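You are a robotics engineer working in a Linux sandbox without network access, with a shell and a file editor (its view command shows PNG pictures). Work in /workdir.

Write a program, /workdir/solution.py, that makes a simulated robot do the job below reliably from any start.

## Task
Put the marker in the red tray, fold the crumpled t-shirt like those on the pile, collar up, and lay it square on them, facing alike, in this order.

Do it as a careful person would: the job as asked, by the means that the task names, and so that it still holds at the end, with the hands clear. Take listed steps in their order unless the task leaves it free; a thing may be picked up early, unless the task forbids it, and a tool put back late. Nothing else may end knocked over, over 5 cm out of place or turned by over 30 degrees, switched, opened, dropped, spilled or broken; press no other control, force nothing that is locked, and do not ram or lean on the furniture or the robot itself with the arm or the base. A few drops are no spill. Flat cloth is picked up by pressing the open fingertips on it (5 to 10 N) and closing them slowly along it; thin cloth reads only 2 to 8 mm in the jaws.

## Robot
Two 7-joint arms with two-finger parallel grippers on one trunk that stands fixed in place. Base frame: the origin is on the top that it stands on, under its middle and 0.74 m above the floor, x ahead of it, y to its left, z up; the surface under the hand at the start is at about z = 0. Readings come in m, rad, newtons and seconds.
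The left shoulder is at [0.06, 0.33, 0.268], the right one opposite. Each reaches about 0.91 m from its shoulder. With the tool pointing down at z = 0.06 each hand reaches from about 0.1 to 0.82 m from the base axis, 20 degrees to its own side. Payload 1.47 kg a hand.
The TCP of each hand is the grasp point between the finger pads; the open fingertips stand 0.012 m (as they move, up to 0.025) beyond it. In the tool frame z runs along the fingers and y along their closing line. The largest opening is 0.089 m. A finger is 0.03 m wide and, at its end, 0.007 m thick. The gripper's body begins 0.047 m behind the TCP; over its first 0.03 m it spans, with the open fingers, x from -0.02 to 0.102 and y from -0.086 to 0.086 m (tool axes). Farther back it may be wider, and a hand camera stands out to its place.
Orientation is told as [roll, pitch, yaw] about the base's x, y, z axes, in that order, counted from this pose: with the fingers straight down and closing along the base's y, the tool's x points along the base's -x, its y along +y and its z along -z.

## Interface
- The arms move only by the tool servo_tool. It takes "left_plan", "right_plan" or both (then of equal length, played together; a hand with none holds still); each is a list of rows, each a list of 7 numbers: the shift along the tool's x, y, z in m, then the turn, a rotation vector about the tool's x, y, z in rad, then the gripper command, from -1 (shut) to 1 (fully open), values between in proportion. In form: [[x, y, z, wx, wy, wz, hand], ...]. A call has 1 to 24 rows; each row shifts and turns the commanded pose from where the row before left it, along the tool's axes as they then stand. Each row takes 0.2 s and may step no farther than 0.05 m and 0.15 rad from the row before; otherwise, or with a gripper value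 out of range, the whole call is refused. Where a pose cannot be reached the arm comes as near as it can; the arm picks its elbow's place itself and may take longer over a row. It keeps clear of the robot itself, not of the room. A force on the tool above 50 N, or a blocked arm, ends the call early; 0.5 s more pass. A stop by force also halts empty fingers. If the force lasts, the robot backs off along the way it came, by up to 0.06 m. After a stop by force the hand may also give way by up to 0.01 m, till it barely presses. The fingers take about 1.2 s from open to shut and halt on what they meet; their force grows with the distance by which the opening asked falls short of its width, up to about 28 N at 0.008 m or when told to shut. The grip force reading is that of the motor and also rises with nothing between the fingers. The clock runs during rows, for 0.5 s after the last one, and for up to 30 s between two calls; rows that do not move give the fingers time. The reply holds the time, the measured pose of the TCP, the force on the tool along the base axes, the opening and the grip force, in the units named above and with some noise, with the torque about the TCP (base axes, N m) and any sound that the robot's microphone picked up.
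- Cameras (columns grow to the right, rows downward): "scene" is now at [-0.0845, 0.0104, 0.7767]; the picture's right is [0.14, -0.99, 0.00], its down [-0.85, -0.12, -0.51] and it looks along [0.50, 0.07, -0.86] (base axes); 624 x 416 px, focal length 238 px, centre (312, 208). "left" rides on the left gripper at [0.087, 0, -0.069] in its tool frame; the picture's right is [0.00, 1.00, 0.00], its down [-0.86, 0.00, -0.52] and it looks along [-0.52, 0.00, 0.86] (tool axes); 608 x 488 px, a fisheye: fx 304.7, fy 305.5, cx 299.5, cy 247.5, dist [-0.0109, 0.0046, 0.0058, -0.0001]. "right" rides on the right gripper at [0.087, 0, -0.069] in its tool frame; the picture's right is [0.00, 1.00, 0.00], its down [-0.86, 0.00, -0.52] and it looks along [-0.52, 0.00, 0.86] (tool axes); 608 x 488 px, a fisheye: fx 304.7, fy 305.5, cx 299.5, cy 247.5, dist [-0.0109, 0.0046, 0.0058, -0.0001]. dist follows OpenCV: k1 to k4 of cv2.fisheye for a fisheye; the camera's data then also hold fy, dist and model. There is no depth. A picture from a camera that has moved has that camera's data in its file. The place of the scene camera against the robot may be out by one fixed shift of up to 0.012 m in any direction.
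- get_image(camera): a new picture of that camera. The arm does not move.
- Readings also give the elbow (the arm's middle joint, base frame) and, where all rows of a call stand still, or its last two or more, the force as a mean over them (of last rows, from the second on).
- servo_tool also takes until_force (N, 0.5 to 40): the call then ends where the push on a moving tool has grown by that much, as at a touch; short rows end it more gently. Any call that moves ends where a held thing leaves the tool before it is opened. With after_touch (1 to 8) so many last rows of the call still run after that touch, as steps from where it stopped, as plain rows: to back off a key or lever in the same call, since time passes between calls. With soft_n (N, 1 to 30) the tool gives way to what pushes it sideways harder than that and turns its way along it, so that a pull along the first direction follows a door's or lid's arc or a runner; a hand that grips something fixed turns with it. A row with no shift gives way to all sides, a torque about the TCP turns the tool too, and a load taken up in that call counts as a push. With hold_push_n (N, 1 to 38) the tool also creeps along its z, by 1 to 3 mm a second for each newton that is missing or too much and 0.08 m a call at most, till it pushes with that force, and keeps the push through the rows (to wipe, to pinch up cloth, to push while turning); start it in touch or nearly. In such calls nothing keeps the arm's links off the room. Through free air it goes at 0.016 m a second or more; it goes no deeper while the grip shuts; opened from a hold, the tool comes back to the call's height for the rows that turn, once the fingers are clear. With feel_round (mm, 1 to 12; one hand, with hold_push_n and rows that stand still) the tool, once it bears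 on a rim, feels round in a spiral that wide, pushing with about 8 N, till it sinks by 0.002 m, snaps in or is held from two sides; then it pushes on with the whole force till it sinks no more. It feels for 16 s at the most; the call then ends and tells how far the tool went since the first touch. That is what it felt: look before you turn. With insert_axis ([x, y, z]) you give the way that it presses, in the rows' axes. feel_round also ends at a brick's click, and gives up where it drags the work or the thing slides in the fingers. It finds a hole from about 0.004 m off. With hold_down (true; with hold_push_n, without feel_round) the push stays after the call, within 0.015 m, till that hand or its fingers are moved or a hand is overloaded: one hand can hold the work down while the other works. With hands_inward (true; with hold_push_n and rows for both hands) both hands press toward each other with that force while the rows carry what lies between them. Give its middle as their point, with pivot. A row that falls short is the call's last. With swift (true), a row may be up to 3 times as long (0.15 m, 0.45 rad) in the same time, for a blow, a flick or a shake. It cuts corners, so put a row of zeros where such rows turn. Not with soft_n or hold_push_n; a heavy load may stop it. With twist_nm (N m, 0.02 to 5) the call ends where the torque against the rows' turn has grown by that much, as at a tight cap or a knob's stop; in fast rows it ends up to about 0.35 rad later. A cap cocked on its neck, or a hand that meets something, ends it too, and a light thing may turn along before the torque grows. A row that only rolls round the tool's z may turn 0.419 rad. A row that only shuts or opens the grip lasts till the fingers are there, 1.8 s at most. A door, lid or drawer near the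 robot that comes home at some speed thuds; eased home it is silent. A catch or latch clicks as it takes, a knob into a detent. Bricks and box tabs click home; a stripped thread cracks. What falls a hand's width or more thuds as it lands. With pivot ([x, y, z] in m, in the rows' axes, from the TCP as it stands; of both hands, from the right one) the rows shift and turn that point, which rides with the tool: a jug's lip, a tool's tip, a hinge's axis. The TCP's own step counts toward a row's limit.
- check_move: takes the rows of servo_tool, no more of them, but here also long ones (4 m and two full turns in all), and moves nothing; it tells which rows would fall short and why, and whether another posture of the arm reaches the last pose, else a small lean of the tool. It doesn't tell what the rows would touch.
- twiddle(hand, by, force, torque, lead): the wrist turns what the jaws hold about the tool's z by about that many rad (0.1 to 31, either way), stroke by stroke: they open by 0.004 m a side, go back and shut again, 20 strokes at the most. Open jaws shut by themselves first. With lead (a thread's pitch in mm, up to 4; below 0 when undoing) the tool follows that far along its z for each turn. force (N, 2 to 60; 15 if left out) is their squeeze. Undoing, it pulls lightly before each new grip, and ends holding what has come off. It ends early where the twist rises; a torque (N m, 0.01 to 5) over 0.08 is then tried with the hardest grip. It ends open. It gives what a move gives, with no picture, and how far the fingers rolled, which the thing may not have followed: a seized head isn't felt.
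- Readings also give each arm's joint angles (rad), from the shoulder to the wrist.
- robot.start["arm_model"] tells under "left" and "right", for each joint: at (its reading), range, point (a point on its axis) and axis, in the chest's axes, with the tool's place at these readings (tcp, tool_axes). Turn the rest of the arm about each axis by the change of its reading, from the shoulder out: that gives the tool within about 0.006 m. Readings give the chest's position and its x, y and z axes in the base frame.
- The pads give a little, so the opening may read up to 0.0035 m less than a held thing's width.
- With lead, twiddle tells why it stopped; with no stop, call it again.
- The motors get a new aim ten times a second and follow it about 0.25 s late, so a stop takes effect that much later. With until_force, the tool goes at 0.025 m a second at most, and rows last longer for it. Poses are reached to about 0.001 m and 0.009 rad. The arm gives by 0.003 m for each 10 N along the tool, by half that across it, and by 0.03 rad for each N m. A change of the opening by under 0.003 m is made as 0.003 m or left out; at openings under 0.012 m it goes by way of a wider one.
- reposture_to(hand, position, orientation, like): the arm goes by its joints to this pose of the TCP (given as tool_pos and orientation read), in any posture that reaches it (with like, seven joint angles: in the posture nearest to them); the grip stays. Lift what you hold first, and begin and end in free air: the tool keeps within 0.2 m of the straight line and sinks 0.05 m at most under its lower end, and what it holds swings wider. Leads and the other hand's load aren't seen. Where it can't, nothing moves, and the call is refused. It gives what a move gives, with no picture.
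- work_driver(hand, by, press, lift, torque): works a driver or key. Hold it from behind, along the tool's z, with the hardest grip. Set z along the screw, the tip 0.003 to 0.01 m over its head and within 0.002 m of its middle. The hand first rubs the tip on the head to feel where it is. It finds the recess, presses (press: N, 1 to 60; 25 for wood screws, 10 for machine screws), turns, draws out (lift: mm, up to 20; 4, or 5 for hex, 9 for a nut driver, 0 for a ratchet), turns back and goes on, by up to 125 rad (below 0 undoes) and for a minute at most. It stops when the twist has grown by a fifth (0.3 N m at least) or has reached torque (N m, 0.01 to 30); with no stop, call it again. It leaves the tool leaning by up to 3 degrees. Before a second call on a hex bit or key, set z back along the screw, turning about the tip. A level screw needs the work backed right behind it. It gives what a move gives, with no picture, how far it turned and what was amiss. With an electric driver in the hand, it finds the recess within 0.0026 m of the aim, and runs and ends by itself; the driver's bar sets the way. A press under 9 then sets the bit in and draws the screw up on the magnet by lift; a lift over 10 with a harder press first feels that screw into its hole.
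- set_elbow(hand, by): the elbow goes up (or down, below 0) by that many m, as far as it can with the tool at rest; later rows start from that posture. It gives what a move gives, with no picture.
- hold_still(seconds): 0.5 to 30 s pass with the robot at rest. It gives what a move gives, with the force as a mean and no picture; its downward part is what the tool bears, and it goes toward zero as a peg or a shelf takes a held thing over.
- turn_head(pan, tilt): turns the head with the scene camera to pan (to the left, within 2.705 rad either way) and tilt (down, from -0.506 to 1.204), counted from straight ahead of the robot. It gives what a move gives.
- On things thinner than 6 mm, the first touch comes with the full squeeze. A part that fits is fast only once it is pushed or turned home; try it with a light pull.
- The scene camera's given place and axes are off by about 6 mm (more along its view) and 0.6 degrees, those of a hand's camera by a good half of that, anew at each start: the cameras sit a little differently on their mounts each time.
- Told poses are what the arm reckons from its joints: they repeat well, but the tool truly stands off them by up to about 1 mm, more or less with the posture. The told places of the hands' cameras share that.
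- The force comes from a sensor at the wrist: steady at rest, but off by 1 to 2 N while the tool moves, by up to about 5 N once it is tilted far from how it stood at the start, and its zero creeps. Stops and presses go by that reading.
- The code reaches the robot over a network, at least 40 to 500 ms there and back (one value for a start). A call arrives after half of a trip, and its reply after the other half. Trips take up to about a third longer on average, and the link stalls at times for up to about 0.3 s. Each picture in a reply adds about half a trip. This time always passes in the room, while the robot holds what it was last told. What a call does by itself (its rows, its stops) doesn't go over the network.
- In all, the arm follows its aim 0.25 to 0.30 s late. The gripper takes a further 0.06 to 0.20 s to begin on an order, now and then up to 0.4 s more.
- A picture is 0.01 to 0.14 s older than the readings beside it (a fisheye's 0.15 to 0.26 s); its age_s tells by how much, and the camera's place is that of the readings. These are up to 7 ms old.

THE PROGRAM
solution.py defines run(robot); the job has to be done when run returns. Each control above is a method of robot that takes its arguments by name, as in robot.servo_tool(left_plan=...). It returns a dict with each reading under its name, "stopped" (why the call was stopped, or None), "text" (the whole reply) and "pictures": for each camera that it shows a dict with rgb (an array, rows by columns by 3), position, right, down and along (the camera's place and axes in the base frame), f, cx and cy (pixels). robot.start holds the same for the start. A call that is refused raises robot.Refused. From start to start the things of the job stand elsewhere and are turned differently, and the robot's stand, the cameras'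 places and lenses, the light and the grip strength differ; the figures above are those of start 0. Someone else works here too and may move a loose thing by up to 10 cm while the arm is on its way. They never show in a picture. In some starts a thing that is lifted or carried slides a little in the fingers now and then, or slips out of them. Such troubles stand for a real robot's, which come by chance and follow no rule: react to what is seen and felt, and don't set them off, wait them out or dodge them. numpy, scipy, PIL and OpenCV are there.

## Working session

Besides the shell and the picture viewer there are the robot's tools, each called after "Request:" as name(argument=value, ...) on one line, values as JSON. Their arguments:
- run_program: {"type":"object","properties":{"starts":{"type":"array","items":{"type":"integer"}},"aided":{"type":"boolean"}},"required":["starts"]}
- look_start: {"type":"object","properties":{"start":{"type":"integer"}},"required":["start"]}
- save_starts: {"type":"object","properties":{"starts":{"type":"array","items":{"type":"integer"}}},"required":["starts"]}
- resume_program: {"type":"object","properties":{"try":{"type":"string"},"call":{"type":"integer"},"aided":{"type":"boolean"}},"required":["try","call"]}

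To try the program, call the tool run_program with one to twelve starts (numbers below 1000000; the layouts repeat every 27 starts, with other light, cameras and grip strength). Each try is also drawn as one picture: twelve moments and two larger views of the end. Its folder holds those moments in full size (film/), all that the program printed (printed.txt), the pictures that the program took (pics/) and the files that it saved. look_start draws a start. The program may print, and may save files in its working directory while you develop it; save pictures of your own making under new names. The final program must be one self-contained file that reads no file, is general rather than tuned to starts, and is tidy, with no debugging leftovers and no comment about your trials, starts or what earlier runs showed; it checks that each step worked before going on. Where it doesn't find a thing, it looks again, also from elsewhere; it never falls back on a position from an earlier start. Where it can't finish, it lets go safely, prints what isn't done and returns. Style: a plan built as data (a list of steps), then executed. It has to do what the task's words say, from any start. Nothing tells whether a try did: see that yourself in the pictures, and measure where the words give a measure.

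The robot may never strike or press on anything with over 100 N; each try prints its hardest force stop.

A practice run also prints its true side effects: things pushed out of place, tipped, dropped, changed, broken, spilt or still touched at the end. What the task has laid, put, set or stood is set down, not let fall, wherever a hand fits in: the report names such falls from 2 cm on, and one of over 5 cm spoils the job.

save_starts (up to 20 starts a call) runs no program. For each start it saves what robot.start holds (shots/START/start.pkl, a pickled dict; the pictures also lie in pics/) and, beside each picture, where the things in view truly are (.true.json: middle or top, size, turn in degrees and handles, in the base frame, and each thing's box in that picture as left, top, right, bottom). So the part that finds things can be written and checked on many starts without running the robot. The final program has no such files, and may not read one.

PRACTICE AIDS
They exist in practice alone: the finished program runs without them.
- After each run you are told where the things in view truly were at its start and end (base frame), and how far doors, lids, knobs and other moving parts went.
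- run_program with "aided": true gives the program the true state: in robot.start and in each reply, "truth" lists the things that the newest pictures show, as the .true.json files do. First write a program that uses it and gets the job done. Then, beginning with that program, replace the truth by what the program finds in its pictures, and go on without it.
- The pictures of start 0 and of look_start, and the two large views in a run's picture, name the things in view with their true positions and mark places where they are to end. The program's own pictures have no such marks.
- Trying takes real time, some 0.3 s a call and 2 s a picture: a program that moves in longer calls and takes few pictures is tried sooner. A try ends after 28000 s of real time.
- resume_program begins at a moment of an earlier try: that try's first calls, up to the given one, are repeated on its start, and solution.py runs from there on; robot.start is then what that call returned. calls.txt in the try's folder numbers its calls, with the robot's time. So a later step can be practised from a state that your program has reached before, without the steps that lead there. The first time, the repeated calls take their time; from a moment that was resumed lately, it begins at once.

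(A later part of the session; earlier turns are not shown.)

```bash
cd /workdir && cat src/c_move.py src/d_job.py
```

```text
# ---------------------------------------------------------------- moving

HANDS = ("left", "right")
SHOULDERS = {"left": np.array([0.06, 0.33, 0.268]), "right": np.array([0.06, -0.33, 0.268])}
FINGERS_DOWN = np.diag([-1.0, 1.0, -1.0])
UPPER_ARM, FOREARM, ELBOW_BACK = 0.298, 0.351, 0.24
FINGERTIP = 0.025
WIDE_OPEN = 0.089
ROW_TIME, ROW_TURN, MOST_ROWS = 0.2, 0.135, 24
ELBOW_UP = [0.0, -0.4, 0.0, 1.9, 0.0, 1.5, 0.0]


class At:
    """An aim for one hand's fingertips. What is left out stays as it is.

    The fingers close across `yaw`, and the camera sits opposite to it. `lean` is the (x, y) angle by
    which they point away from straight down; left out, it is the least that the arm needs."""

    def __init__(self, place=None, z=None, yaw=None, grip=None, lean=None):
        self.place, self.z, self.yaw, self.grip, self.lean = place, z, yaw, grip, lean


def needed_lean(hand, tip):
    """The least lean, toward or away from the shoulder, that keeps the wrist within reach and the elbow
    off the wall behind the robot."""
    offset = tip - SHOULDERS[hand]
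    distance = np.hypot(*offset[:2])
    for lean in sorted(range(-70, 81), key=abs):
        sin, cos = math.sin(math.radians(lean)), math.cos(math.radians(lean))
        out, up = distance - 0.272 * sin - 0.076 * cos, offset[2] + 0.272 * cos - 0.076 * sin
        wrist = math.hypot(out, up)
        if 0.17 <= wrist <= 0.615:
            spread = math.acos((UPPER_ARM ** 2 + wrist ** 2 - FOREARM ** 2) / (2 * UPPER_ARM * wrist))
            if math.atan2(out, up) - spread > -ELBOW_BACK:
                return lean * offset[:2] / distance
    return 65 * offset[:2] / distance


def tool_pose(state):
    """TCP and axes for a hand's state: fingertip x, y, z, yaw, lean x, lean y, opening."""
    axes = (Rotation.from_rotvec(np.radians([state[5], -state[4], 0.0]))
            * Rotation.from_euler("z", state[3], degrees=True)).as_matrix() @ FINGERS_DOWN
    return state[:3] - FINGERTIP * axes[:, 2], axes


class Hands:
    """Both arms, moved through aims in the base frame."""

    def __init__(self, robot):
        self.robot, self.reading = robot, robot.start
        self.state = {}
        for hand in HANDS:
            opening = self.opening(hand)
            self.state[hand] = self.measured(hand, 180.0, opening if opening > 0.025 else 0.0)

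    def opening(self, hand):
        return self.reading[hand + "_gripper_width"]

    def tip(self, hand):
        return self.state[hand][:3].copy()

    def measured(self, hand, yaw_near, opening):
        turn = Rotation.from_euler("xyz", self.reading[hand + "_orientation"])
        fingers = turn.apply([0.0, 0.0, -1.0])
        lean = math.degrees(math.acos(np.clip(-fingers[2], -1, 1))) * unit(heading_of(fingers))
        upright = Rotation.from_rotvec(np.radians([-lean[1], lean[0], 0.0])) * turn
        yaw = nearest_turn(heading_of(upright.apply([1.0, 0.0, 0.0])), yaw_near)
        return np.array([*(self.reading[hand + "_tool_pos"] + FINGERTIP * fingers), yaw, *lean, opening])

    def note(self, reply):
        """Take in a reply. A hand that was stopped or fell short goes on from where it is."""
        self.reading = {**self.reading, **reply}
        for hand, state in self.state.items():
            now = self.measured(hand, state[3], state[6])
            astray = np.linalg.norm(now[:3] - state[:3]) > 0.015 or np.abs(now - state)[3:6].max() > 6
            if reply["stopped"] or astray:
                self.state[hand] = now
        return reply["stopped"]

    @staticmethod
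    def aimed(hand, state, aim):
        state = state.copy()
        for index, value in ((slice(0, 2), aim.place), (2, aim.z), (3, aim.yaw), (6, aim.grip)):
            if value is not None:
                state[index] = value
        if aim.lean is not None:
            state[4:6] = aim.lean
        elif aim.place is not None:
            state[4:6] = needed_lean(hand, state[:3])
        return state

    @staticmethod
    def steps(start, end, speed):
        """The states, a row apart, that lead from one state of the hands to another."""
        count = 1
        for hand in end:
            change = end[hand] - start[hand]
            turn = math.radians(math.hypot(change[3], np.linalg.norm(change[4:6])))
            count = max(count, np.linalg.norm(change[:3]) / (speed * ROW_TIME), turn / ROW_TURN)
        count = math.ceil(count - 1e-6)
        return [{hand: start[hand] + (end[hand] - start[hand]) * i / count for hand in end}
                for i in range(1, count + 1)]

    def rows(self, hand, states):
        position, axes = tool_pose(self.state[hand])
        rows = []
        for state in states:
            next_position, next_axes = tool_pose(state[hand])
            turn = Rotation.from_matrix(axes.T @ next_axes).as_rotvec()
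            grip = np.clip(2 * state[hand][6] / WIDE_OPEN - 1, -1, 1)
            rows.append([float(v) for v in (*axes.T @ (next_position - position), *turn, grip)])
            position, axes = next_position, next_axes
        return rows

    def move(self, *waypoints, speed=0.22, until_force=None):
        """Pass through waypoints, each a dict of hand -> At. With `until_force`, tells whether it touched."""
        hands = [hand for hand in HANDS if any(hand in waypoint for waypoint in waypoints)]
        path = [{hand: self.state[hand] for hand in hands}]
        for waypoint in waypoints:
            goal = {hand: self.aimed(hand, path[-1][hand], waypoint.get(hand, At())) for hand in hands}
            path += self.steps(path[-1], goal, speed)
        path = path[1:]
        guard = {"until_force": until_force} if until_force else {}
        for _ in range(12):
            path = self.steps(self.state, path[0], speed) + path[1:]
            count = math.ceil(len(path) / math.ceil(len(path) / MOST_ROWS))
            part, path = path[:count], path[count:]
            plans = {hand + "_plan": self.rows(hand, part) for hand in hands}
            self.state.update(part[-1])
            stopped = self.note(self.robot.servo_tool(**plans, **guard))
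            if stopped and not until_force:
                raise Trouble(f"a move was stopped: {stopped}")
            if stopped or not path:
                return bool(stopped)
        raise Trouble("an arm cannot follow its path")

    def reposture(self, hand, aim):
        """Go by the joints to a posture from which the wrist can turn far either way."""
        state = self.aimed(hand, self.state[hand], aim)
        position, axes = tool_pose(state)
        angles = Rotation.from_matrix(axes @ FINGERS_DOWN).as_euler("xyz")
        reply = self.robot.reposture_to(hand=hand, position=position.tolist(), orientation=angles.tolist(),
                                        like=ELBOW_UP)
        self.state[hand] = state
        self.note(reply)

    def raise_elbow(self, hand):
        self.note(self.robot.set_elbow(hand=hand, by=0.05))

    def touch(self, hand, lowest, force):
        """Lower a hand till it presses with `force`, and give the height of its fingertips there."""
        if not self.move({hand: At(z=lowest)}, speed=0.1, until_force=force):
            raise Trouble(f"the {hand} hand felt nothing beneath it")
        return self.tip(hand)[2]

    def picture(self, camera):
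        """A picture taken after the camera has come to rest."""
        return self.robot.get_image(camera=camera)["pictures"][camera]


# ---------------------------------------------------------------- the job

PINCH = 0.04
MARKER_GRIP = 0.04
SLEEVE_FROM_TIP = 0.135
SURVEYS = (
    {"left": At((0.36, 0.57), 0.42, 180, WIDE_OPEN, (6, 0)), "right": At((0.38, -0.04), 0.38, 180, lean=(6, 0))},
    {"left": At((0.42, 0.52), 0.50, 190, WIDE_OPEN, (3, 0)), "right": At((0.45, -0.12), 0.45, 160, lean=(5, 0))},
    {"left": At((0.28, 0.62), 0.50, 170, WIDE_OPEN, (10, 0)), "right": At((0.30, 0.02), 0.50, 200, lean=(15, 0))},
)
RIGHT_ASIDE = At((0.38, -0.56), 0.36, 180, lean=(5, 0))


class Job:
    """What is known of the table, and the steps of the job."""

    def __init__(self, robot):
        self.hands = Hands(robot)
        self.edge = self.pile = self.pile_print = self.tray = self.shirt = None

    # ---- looking and handling

    def search(self, name, find, views):
        """Look from one place after another till `find` gives something for the hands' pictures."""
        for view in views:
            if view:
                self.hands.move(view)
            found = find()
            if found is not None:
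                return found
        raise Trouble(f"{name} was not found")

    def pinch(self, spots, top, opening=PINCH):
        """Press the open fingertips on the cloth and close them along it. `spots`: hand -> (place, yaw)."""
        hands = self.hands
        hands.move({hand: At(place, top + 0.07, yaw, opening) for hand, (place, yaw) in spots.items()},
                   {hand: At(place, top) for hand, (place, _) in spots.items()})
        heights = {hand: hands.touch(hand, -0.006, 5.0) for hand in spots}
        hands.move({hand: At(z=heights[hand] - 0.001, grip=opening / 2) for hand in spots},
                   {hand: At(grip=0.0) for hand in spots})
        self.check_hold(*spots)

    def check_hold(self, *hands):
        for hand in hands:
            if self.hands.opening(hand) < 0.0012:
                raise Trouble(f"the {hand} hand holds no cloth")

    def let_go(self, *hands):
        self.hands.move({hand: At(grip=PINCH) for hand in hands})

    def rise(self, *hands):
        tips = {hand: self.hands.tip(hand) for hand in hands}
        return ({hand: At(tip[:2], tip[2] + 0.06) for hand, tip in tips.items()},
                {hand: At((max(tip[0], 0.36), tip[1]), max(tip[2] + 0.06, 0.18)) for hand, tip in tips.items()})

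    # ---- getting ready

    def get_ready(self):
        self.hands.reposture("right", RIGHT_ASIDE)
        self.hands.reposture("left", SURVEYS[0]["left"])

    def survey(self):
        def table_and_pile():
            picture = self.hands.picture("left")
            edge = find_table_edge(View(picture))
            pile = edge and find_pile(picture, edge)
            return (edge, *pile) if pile else None

        left_views = [{"left": view["left"]} for view in SURVEYS]
        self.edge, self.pile, self.pile_print = self.search("the pile", table_and_pile, [None] + left_views[1:])
        self.tray = self.search("the tray", lambda: find_tray(self.hands.picture("right")),
                                [None, {"right": At((0.45, -0.42), 0.45)}, {"right": At((0.28, -0.4), 0.5)}])

    # ---- the marker

    def pick_marker(self):
        hands = self.hands

        def look():
            return find_marker(hands.picture("left"))

        marker = self.search("the marker", look, [None] + [{"left": view["left"]} for view in SURVEYS])
        for _ in range(3):
            yaw = nearest_turn(marker.heading, 135, 180)
            hands.move({"left": At(marker.middle, 0.10, yaw, MARKER_GRIP + 0.03)})
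            expected, marker = marker, self.search("the marker", look, [None, {"left": At(z=0.3)}])
            if np.linalg.norm(marker.middle - expected.middle) < 0.025:
                break
        yaw = nearest_turn(marker.heading, yaw, 180)
        hands.move({"left": At(marker.middle, 0.06, yaw, MARKER_GRIP)}, {"left": At(z=0.028)})
        height = hands.touch("left", -0.006, 3.0)
        if height > 0.01:
            raise Trouble("the fingers landed on something beside the marker")
        hands.move({"left": At(z=height + 0.002)}, {"left": At(grip=0.0)})
        hands.move({"left": At(z=0.08)})
        if not 0.012 < hands.opening("left") < 0.026:
            raise Trouble("the marker is not in the fingers")

    def put_marker(self):
        hands = self.hands
        yaw = nearest_turn(self.tray.heading, 160, 180)
        hands.move({"left": At((self.edge - 0.18, 0.25), 0.085)},
                   {"left": At(self.tray.middle + (0.0, 0.13), 0.085, yaw)})
        self.tray = self.search("the tray", lambda: find_tray(hands.picture("right")) or
                                find_tray(hands.picture("left")), [None, {"left": At(z=0.25)}])
        yaw = nearest_turn(self.tray.heading, yaw, 180)
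        hands.move({"left": At(self.tray.middle, 0.07, yaw)}, {"left": At(z=0.025)})
        hands.touch("left", -0.006, 2.5)
        hands.move({"left": At(grip=MARKER_GRIP)})
        hands.move({"left": At(z=0.14)})

    def check_marker(self):
        picture = self.hands.picture("left")
        marker = find_marker(picture)
        self.tray = find_tray(picture) or self.tray
        if marker is None or not self.tray.covers([marker.at(0.05, 0), marker.at(-0.05, 0)]).all():
            raise Trouble("the marker is not in the tray")

    # ---- spreading the shirt, with the near side folded in

    def take_sleeve(self):
        hands = self.hands
        hands.move({"left": At((0.48, 0.3), 0.25, 160, PINCH)})
        views = [{"right": view["right"]} for view in SURVEYS]
        self.heap, self.heap_print = self.search(
            "the shirt", lambda: find_heap(hands.picture("right"), self.edge, self.pile), views)
        spot, edge_heading, self.outward = sleeve_grip(self.heap, self.heap_print, SLEEVE_FROM_TIP)
        self.pinch({"right": (spot, nearest_turn(edge_heading - 10, 180, 180))}, 0.03)

    def take_hem(self):
        hands, mark = self.hands, self.heap_print
        sleeve, out = hands.tip("right")[:2], unit(self.outward)
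        hands.move({"right": At(sleeve - 0.01 * mark.along, 0.09)},
                   {"right": At(sleeve - 0.13 * mark.along + 0.02 * out, 0.13),
                    "left": At(sleeve + 0.24 * mark.along - 0.07 * out, 0.2, 150)})
        self.check_hold("right")
        cloth = View(hands.picture("left"), 0.008).cloth(self.edge)
        cloth &= morph(self.heap, cv2.MORPH_DILATE, 0.02) & (mark.local(GRID)[..., 0] > -0.01)
        if not cloth.any():
            raise Trouble("no hem lies under the sleeve")
        spot, heading = corner_grip(cloth, out - 0.2 * mark.along, 0.025)
        self.pinch({"left": (spot, nearest_turn(self.outward + 215, 180))}, 0.03)

    def spread(self):
        """Hang the shirt out beyond the table's edge and draw it back over the edge, which smooths it."""
        hands = self.hands
        tray_side = max(self.tray.at(a * self.tray.length / 2, b * self.tray.width / 2)[1]
                        for a in (-1, 1) for b in (-1, 1))
        right = tray_side + 0.15
        span = 0.49 + 0.42 * SLEEVE_FROM_TIP
        out = self.edge + 0.12
        hands.move({"left": At(hands.tip("left")[:2] + (0.04, 0.06), 0.18), "right": At((0.32, right - 0.14), 0.28)},
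                   {"left": At((0.52, right + span - 0.11), 0.53, 270), "right": At((0.52, right - 0.11), 0.53, 120)})
        self.check_hold("left", "right")
        hands.move({"left": At((out + 0.03, right + span - 0.06), 0.53), "right": At((out + 0.03, right - 0.06), 0.53, 105)},
                   {"left": At((out, right + span - 0.015), 0.38), "right": At((out, right - 0.015), 0.38)})
        tension = (hands.reading["right_contact_force"][1] - hands.reading["left_contact_force"][1]) / 2
        span += np.clip((1.6 - tension) / 90, -0.025, 0.015)
        print("tension", tension, span)
        for hand in HANDS:
            hands.raise_elbow(hand)
        hands.picture("scene")
        left = right + span
        shift = self.shift = 0.8 * max(self.edge - 0.57, 0.0)
        hands.move({"left": At((self.edge + 0.06, left), 0.075), "right": At((self.edge + 0.06, right), 0.055)},
                   {"left": At((0.38 + shift, left), 0.075), "right": At((0.31 + shift, right + 0.004), 0.055, 95)})
        hands.move({"left": At((0.215 + shift, left), 0.16), "right": At((0.17 + shift, right + 0.003), 0.18, 85)})
        self.check_hold("left", "right")
        self.shirt = Box((0.25 + shift, right - 0.11), 84)

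    def fold_near_side(self):
        hands = self.hands
        seen = Silhouette([hands.picture("right")], self.edge, self.pile)
        hands.picture("scene")
        shirt, match = seen.fit(along_polyline(CUT * [1, -1]), self.shirt)
        print("near side", shirt.middle, shirt.heading, match)
        if match < 0.6:
            shirt = self.shirt
        wanted = np.poly1d(np.polyfit([0.0, 0.33], [0.243, 0.283], 1)) + self.shift
        drag, middle = {}, {}
        for hand in HANDS:
            tip = hands.tip(hand)
            now = shirt.middle[0] + (tip[1] - shirt.middle[1]) * shirt.along[0] / shirt.along[1]
            pull = np.clip(now - wanted(tip[1]), 0, 0.06)
            drag[hand] = At(tip[:2] - (pull / 2, 0), tip[2] + pull * 0.6)
            middle[hand] = np.array([now - pull, tip[1]])
        print("drag", middle, [hands.tip(hand) for hand in HANDS])
        inward = -unit(heading_of(middle["left"] - middle["right"]) + 90)
        end = {"left": middle["left"] - 0.10 * inward, "right": middle["right"] - (0.0 + 0.55 * SLEEVE_FROM_TIP) * inward}
        hands.move(drag, {"left": At(end["left"] - 0.02 * inward, 0.11), "right": At(end["right"] - 0.035 * inward, 0.11)},
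                   {"left": At(end["left"], 0.06), "right": At(end["right"], 0.03)}, speed=0.14)
        hands.picture("scene")
        self.let_go("left", "right")
        self.shirt = Box(middle["right"] - 0.09 * unit(84), heading_of(middle["left"] - middle["right"]))
        hands.move(*self.rise("left", "right"), self.overview())

    # ---- the far side

    def overview(self):
        return {"left": At((0.40, 0.44), 0.42, 180, lean=(2, 0)), "right": At((0.38, -0.03), 0.42, 180, lean=(3, 0))}

    def silhouette(self, height=0.004):
        return Silhouette([self.hands.picture(hand) for hand in HANDS], self.edge, self.pile, height)

    def fold_far_side(self):
        hands = self.hands
        seen = self.silhouette()
        shirt, match = seen.fit(along_polyline(CUT * [1, -1]), self.shirt)
        stations = np.arange(0.06, 0.62, 0.015)
        near = straight_line(stations, seen.border(shirt, stations, 1))
        seam = straight_line(stations, np.where(stations > 0.3, seen.border(shirt, stations, -1), np.nan))
        print("far side", shirt.middle, shirt.heading, match, near and near([0.1, 0.65]), seam and seam([0.3, 0.65]))
        if match < 0.7 or near is None or seam is None:
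            raise Trouble("the shirt does not lie flat")
        self.shirt = shirt
        width = self.pile.width
        stations = {"left": SHIRT_LENGTH - 0.04, "right": 0.145}
        folds = {"left": width - 0.025 - near(stations["left"]), "right": width - 0.003 - near(stations["right"])}
        grips = {"left": seam(stations["left"]) - 0.018, "right": 0.335}
        for hand in HANDS:
            room = (self.edge - 0.028 - shirt.at(stations[hand], 0)[0]) / -shirt.across[0]
            grips[hand] = min(grips[hand], room)
        yaws = {"left": shirt.heading + 180, "right": shirt.heading}
        self.pinch({hand: (shirt.at(stations[hand], -grips[hand]), yaws[hand]) for hand in HANDS}, 0.045)
        floors = {"left": PILE_HEIGHT + 0.02, "right": 0.03}
        arc = []
        for share, lift in ((0.12, 0.45), (0.4, 0.8), (0.7, 0.6), (1.0, 0.0)):
            waypoint = {}
            for hand in HANDS:
                end = 2 * folds[hand] - (grips[hand] - 0.045)
                across = grips[hand] + share * (end - grips[hand])
                flap = grips[hand] - folds[hand]
                waypoint[hand] = At(shirt.at(stations[hand], -across), floors[hand] * min(1, 0.5 + share) + lift * 0.8 * flap)
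            arc.append(waypoint)
        hands.move(*arc, speed=0.14)
        self.check_hold("left", "right")
        hands.picture("scene")
        self.let_go("left", "right")
        hands.move(*self.rise("left", "right"), self.overview())

    # ---- in half

    def lift_shoulders(self):
        hands = self.hands
        seen = self.silhouette(0.008)
        stations = np.arange(0.06, 0.62, 0.015)
        near = straight_line(stations, seen.border(self.shirt, stations, 1))
        far = straight_line(stations, seen.border(self.shirt, stations, -1))
        if near is None or far is None:
            raise Trouble("the folded sides are not seen")
        axis = (near - far) / 2
        strip = Box(self.shirt.at(0, axis(0)), self.shirt.heading + math.degrees(math.atan(axis(1) - axis(0))))
        half = (near(0.06) + far(0.06)) / 2 - 0.028
        spots = {}
        for hand, side in (("left", -1), ("right", 1)):
            start = Box(strip.at(0.15, side * half), strip.heading + 90)
            spots[hand] = start.at(0, seen.border(start, [0], 1)[0] - 0.022)
        print("strip", strip.middle, strip.heading, (near + far)([0.06, 0.65]), spots)
        self.pinch({hand: (spots[hand], strip.heading + 90) for hand in HANDS}, 0.035)
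        middle = (spots["left"] + spots["right"]) / 2
        self.span = np.linalg.norm(spots["left"] - spots["right"]) - 0.003
        hands.move(self.shoulders(middle + (0.03, 0.015), 0.07, strip.heading + 3),
                   self.shoulders((0.42, middle[1]), 0.22, 110), self.shoulders((0.60, middle[1] - 0.01), 0.30, 135),
                   speed=0.18)
        self.check_hold("left", "right")

    def shoulders(self, place, z, heading):
        frame = Box(place, heading)
        return {"left": At(frame.at(0, -self.span / 2), z, heading + 90),
                "right": At(frame.at(0, self.span / 2), z, heading + 90)}

    def fold_in_half(self):
        hands = self.hands
        hands.picture("scene")
        seen = self.silhouette(0.008)
        held = (hands.tip("left")[:2] + hands.tip("right")[:2]) / 2
        lying = blobs(morph(seen.cloth & (np.linalg.norm(GRID - held, axis=-1) > 0.25), cv2.MORPH_OPEN, 0.02), 0.02)
        if not lying:
            raise Trouble("the lower half is not seen")
        rough = Box(GRID[lying[0]].mean(axis=0), heading_of(GRID[lying[0]].mean(axis=0) - held))
        guess = Box(rough.at(np.percentile(rough.local(GRID[lying[0]])[:, 0], 97), 0), rough.heading)
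        hem, match = seen.fit(along_polyline(np.array([(-0.22, 0.135), (0, 0.13), (0, -0.13), (-0.22, -0.135)])), guess)
        print("hem", hem.middle, hem.heading, match)
        hands.move(*[self.shoulders(hem.at(back, 0), z, hem.heading)
                     for back, z in ((-0.26, 0.29), (-0.12, 0.19), (-0.03, 0.09), (0.0, 0.035))], speed=0.16)
        hands.picture("scene")
        self.let_go("left", "right")
        hands.move(*self.rise("left", "right"), self.overview())
        self.silhouette()


PLAN = [
    Job.get_ready, Job.survey, Job.pick_marker, Job.put_marker, Job.check_marker, Job.take_sleeve, Job.take_hem,
    Job.spread, Job.fold_near_side, Job.fold_far_side, Job.lift_shoulders, Job.fold_in_half,
]
```

```bash
cd /workdir && cat dev/hook.py dev/v1.py tools/build.py tools/o.py tools/lg.sh tools/mont.py; nproc; free -g; ls runs runs/010_start14 runs/010_start14/*/ | head -120
```

```text
# ======== development hooks
import time, json, pickle, base64, traceback, builtins
np.set_printoptions(precision=4, suppress=True, linewidth=200)
def log(*a):
    with open('log.txt', 'a') as f: builtins.print(*a, file=f)
def print(*a):
    log('PRINT', *a); builtins.print(*a)
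class Spy:
    def __init__(s, robot):
        s.r = robot; s.start = robot.start; s.Refused = robot.Refused; s.n = FIRST_CALL; s.t0 = time.time()
    def __getattr__(s, name):
        f = getattr(s.r, name)
        def call(**kw):
            r = f(**kw); s.n += 1
            if name == 'get_image':
                c = r['pictures'][kw['camera']]; tag = 'c%03d_%s' % (s.n, kw['camera'])
                cv2.imwrite(tag + '.png', c['rgb'][:, :, ::-1])
                json.dump({k: (v.tolist() if hasattr(v, 'tolist') else v) for k, v in c.items() if k != 'rgb'}, open(tag + '.json', 'w'))
                log('[%d] pic' % s.n, tag, c.get('age_s'))
                for t in r.get('truth', []) or []:
                    if isinstance(t, dict) and 'own_corners' in t: log('      TRUTH', {k: v for k, v in t.items() if k in ('own_corners', 'neck', 'top_z')})
            elif 'left_tool_pos' in r:
                log('[%d] %s rows=%s t=%.1f real=%.0f %s' % (s.n, name, len(kw.get('left_plan') or kw.get('right_plan') or []), r['clock'], time.time() - s.t0, (r['stopped'] or '')[:150]))
                for h in HANDS:
                    if h + '_plan' in kw or kw.get('hand') == h:
                        log('     ', h[0], r[h + '_tool_pos'], np.round(np.degrees(r[h + '_orientation'])).tolist(), 'F', r[h + '_contact_force'], 'w', r[h + '_gripper_width'], 'q', np.round(r[h + '_joint angles'], 2).tolist(), 'E', r[h + '_elbow'][0] if h + '_elbow' in r else '')
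            return r
        return call
_note = Hands.note
def note(self, reply):
    before = dict(self.state); out = _note(self, reply)
    for h in HANDS:
        if before[h] is not self.state[h] and not reply['stopped']: log('   SHORT', h, before[h], self.state[h])
    return out
Hands.note = note
def plain(v):
    if isinstance(v, Box): return ('Box', v.middle.tolist(), float(v.heading), float(v.length), float(v.width))
    if isinstance(v, np.ndarray): return ('np', v.tolist()) if v.size < 100 else None
    if isinstance(v, dict): return {k: plain(x) for k, x in v.items()}
    if isinstance(v, (np.floating, np.integer)): return float(v)
    return v if isinstance(v, (int, float, str, type(None))) else None
def unplain(v):
    if isinstance(v, tuple): return Box(*v[1:]) if v[0] == 'Box' else np.array(v[1])
    if isinstance(v, dict): return {k: unplain(x) for k, x in v.items()}
    return v
def snapshot(job, spy, name):
    log('STATE', spy.n, name, repr((plain({k: v for k, v in vars(job).items() if k != 'hands'}), plain(job.hands.state))))
def run(robot):
    spy = Spy(robot); job = Job(spy)
    if STATE:
        vars(job).update(unplain(STATE[0])); job.hands.state = unplain(STATE[1])
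    try:
        for step in STEPS:
            snapshot(job, spy, step.__name__); step(job)
        snapshot(job, spy, 'end')
    except Exception:
        print(traceback.format_exc()[-600:])
_run = run
def run(robot):
    global SLEEVE_FROM_TIP
    if abs(robot.start['left_tool_pos'][0] - 0.3495) < 0.002: SLEEVE_FROM_TIP = 0.10
    _run(robot)
# usage: build.py [try call [extra.py]]  -> solution.py with hooks
import sys,re,glob
src=''.join(open(f).read() for f in sorted(glob.glob('src/*.py')))
a=sys.argv[1:]; extra=[x for x in a if x.endswith('.py')]; a=[x for x in a if not x.endswith('.py')]
tail='\nSTATE=None\nFIRST_CALL=0\nSTEPS=PLAN\n'
if a:
    line=[l for l in open('runs/%s/log.txt'%a[0]) if l.startswith('STATE %s '%a[1])][-1]
    _,n,name,st=line.split(' ',3)
    if len(a)>2: name=a[2]
    tail='\nSTATE=%s\nFIRST_CALL=%s\nSTEPS=PLAN[([s.__name__ for s in PLAN]+["end"]).index("%s"):]\n'%(st.strip(),n,name)
open('solution.py','w').write(src+open('dev/hook.py').read()+tail+''.join(open(e).read() for e in extra))
compile(open('solution.py').read(),'s','exec')
import sys; sys.path.insert(0,'tools')
from vis import *
# usage: o.py z res x0 x1 y0 y1 cols files...
z,res=float(sys.argv[1]),float(sys.argv[2]); box=[float(a) for a in sys.argv[3:7]]; cols=int(sys.argv[7]); fs=sys.argv[8:]
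def br(i): return np.clip(255*(i/255.)**0.7,0,255).astype(np.uint8)
mont([br(ortho(load(f),z,res=res,box=box)) for f in fs],'v/m1.png',cols,1,labels=[f[-32:] for f in fs])
#!/bin/bash
# lg.sh run from_call
awk -v n=$2 '/^\[[0-9]+\]/{k=substr($1,2)+0} k>=n' runs/$1/log.txt | sed -E 's/^(STATE [0-9]+ [a-z_]+).*/\1/; s/stopped in row ([0-9]+) \(([a-z]+) hand\): the force on the tool changed.*/TOUCH/; s/servo_tool //; s/^ +/ /; s/, /,/g; s/ q \[[^]]*\]//' | awk '!(/TRUTH/ && $0==p){print} /TRUTH/{p=$0}' | cut -c1-190
import sys,cv2,numpy as np
def mont(files,out,cols=3,scale=1.0,labels=None):
    ims=[cv2.imread(f) if isinstance(f,str) else f for f in files]
    h=max(i.shape[0] for i in ims); w=max(i.shape[1] for i in ims)
    rows=(len(ims)+cols-1)//cols
    M=np.zeros((rows*h,cols*w,3),np.uint8)
    for k,i in enumerate(ims):
        i=i.copy()
        lab=labels[k] if labels else (files[k][-32:] if isinstance(files[k],str) else str(k))
        cv2.putText(i,lab,(5,15),0,0.5,(0,255,255),1)
        M[k//cols*h:k//cols*h+i.shape[0],k%cols*w:k%cols*w+i.shape[1]]=i
    if scale!=1: M=cv2.resize(M,None,fx=scale,fy=scale,interpolation=cv2.INTER_AREA if scale<1 else cv2.INTER_CUBIC)
    cv2.imwrite(out,M)
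if __name__=='__main__':
    mont(sys.argv[4:],sys.argv[1],int(sys.argv[2]),float(sys.argv[3]))
2
               total        used        free      shared  buff/cache   available
Mem:               3           0           3           0           0           3
Swap:              0           0           0
runs:
003_start3
004_start3
005_start11
005_start14
005_start24
005_start3
006_start14
007_start14
008_start14
009_start14
009_start6
010_start14
010_start6

runs/010_start14:
c003_left.json
c003_left.png
c004_right.json
c004_right.png
c005_left.json
c005_left.png
c007_left.json
c007_left.png
c013_right.json
c013_right.png
c018_left.json
c018_left.png
c021_right.json
c021_right.png
c026_left.json
c026_left.png
c034_scene.json
c034_scene.png
c037_right.json
c037_right.png
c038_scene.json
c038_scene.png
c040_scene.json
c040_scene.png
c043_left.json
c043_left.png
c044_right.json
c044_right.png
c050_scene.json
c050_scene.png
c053_left.json
c053_left.png
c054_right.json
c054_right.png
c060_scene.json
c060_scene.png
c061_left.json
c061_left.png
c062_right.json
c062_right.png
c064_scene.json
c064_scene.png
c067_left.json
c067_left.png
c068_right.json
c068_right.png
calls.txt
film
film.png
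log.txt
pics
printed.txt
solution.py

runs/010_start14/film/:
00_0s.png
01_11s.png
02_22s.png
03_39s.png
04_53s.png
05_67s.png
06_73s.png
07_81s.png
08_97s.png
09_113s.png
10_122s.png
11_134s.png

runs/010_start14/pics/:
000_left.json
000_left.png
000_right.json
000_right.png
000_scene.json
000_scene.png
004_left.json
004_left.png
005_right.json
005_right.png
006_left.json
006_left.png
008_left.json
008_left.png
017_right.json
017_right.png
023_left.json
023_left.png
027_right.json
027_right.png
034_left.json
034_left.png
044_scene.json
044_scene.png
048_right.json
048_right.png
049_scene.json
049_scene.png
051_scene.json
051_scene.png
055_left.json
055_left.png
056_right.json
056_right.png
064_scene.json
```

```bash
cd /workdir && R=runs/010_start14 && python3 tools/o.py 0.005 0.0016 0.0 0.7 -0.35 0.8 2 $R/c037_right.png $R/c043_left.png $R/c044_right.png $R/c053_left.png $R/c054_right.png $R/c067_left.png && cp v/m1.png v/a.png && R=runs/010_start6 && python3 tools/o.py 0.005 0.0016 0.0 0.7 -0.35 0.8 2 $R/c037_right.png $R/c038_scene.png $R/c040_scene.png $R/c043_left.png $R/c044_right.png $R/c054_right.png && cp v/m1.png v/b.png; cat tools/vis.py
```

```text
import json,cv2,numpy as np,sys,os
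sys.path.insert(0,os.path.dirname(__file__))
from mont import mont
def load(png):
    c=json.load(open(png[:-4]+'.json'))
    c={k:(np.array(v) if isinstance(v,list) else v) for k,v in c.items()}
    c['rgb']=cv2.imread(png)[:,:,::-1].copy()
    return c
def project(c,P):
    d=np.asarray(P,float)-c['position']
    x,y,z=d@c['right'],d@c['down'],d@c['along']
    if c.get('model')=='fisheye':
        r=np.hypot(x,y)+1e-12; t=np.arctan2(r,z); k=c['dist']
        td=t*(1+k[0]*t**2+k[1]*t**4+k[2]*t**6+k[3]*t**8)
        return np.stack([c['cx']+c['f']*td*x/r,c['cy']+c['fy']*td*y/r],-1)
    z=np.maximum(z,1e-6)
    return np.stack([c['cx']+c['f']*x/z,c['cy']+c['f']*y/z],-1)
X0,X1,Y0,Y1=-0.1,0.7,-0.45,0.85
def ortho(c,z=0.0,res=0.00125,grid=True,box=None):
    x0,x1,y0,y1=box or (X0,X1,Y0,Y1)
    xs=np.arange(x1,x0,-res); ys=np.arange(y1,y0,-res)
    P=np.stack(list(np.meshgrid(xs,ys,indexing='ij'))+[np.full((len(xs),len(ys)),z)],-1)
    uv=project(c,P).astype(np.float32)
    im=cv2.remap(c['rgb'][:,:,::-1],uv[...,0],uv[...,1],cv2.INTER_CUBIC)
    im=np.ascontiguousarray(im)
    if grid:
        o=im.copy()
        for x in np.arange(np.ceil(x0*10)/10,x1,0.1):
            r=int(round((x1-x)/res)); cv2.line(o,(0,r),(im.shape[1],r),(0,255,0),1); cv2.putText(im,'%.1f'%x,(2,r-2),0,0.4,(0,255,255),1);cv2.putText(o,'%.1f'%x,(2,r-2),0,0.4,(0,255,255),1)
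        for y in np.arange(np.ceil(y0*10)/10,y1,0.1):
            r=int(round((y1-y)/res)); cv2.line(o,(r,0),(r,im.shape[0]),(0,255,0),1); cv2.putText(im,'%.1f'%y,(r+2,im.shape[0]-4),0,0.4,(0,255,255),1);cv2.putText(o,'%.1f'%y,(r+2,im.shape[0]-4),0,0.4,(0,255,255),1)
        im=cv2.addWeighted(im,0.75,o,0.25,0)
    return im
if __name__=='__main__':
    out,cols,z=sys.argv[1],int(sys.argv[2]),float(sys.argv[3])
    fs=sys.argv[4:]
    mont([ortho(load(f),z,res=0.00125*(1 if len(fs)<3 else 1.4 if cols<3 else 2.1)) for f in fs],out,cols,1,labels=[f[-32:] for f in fs])
```

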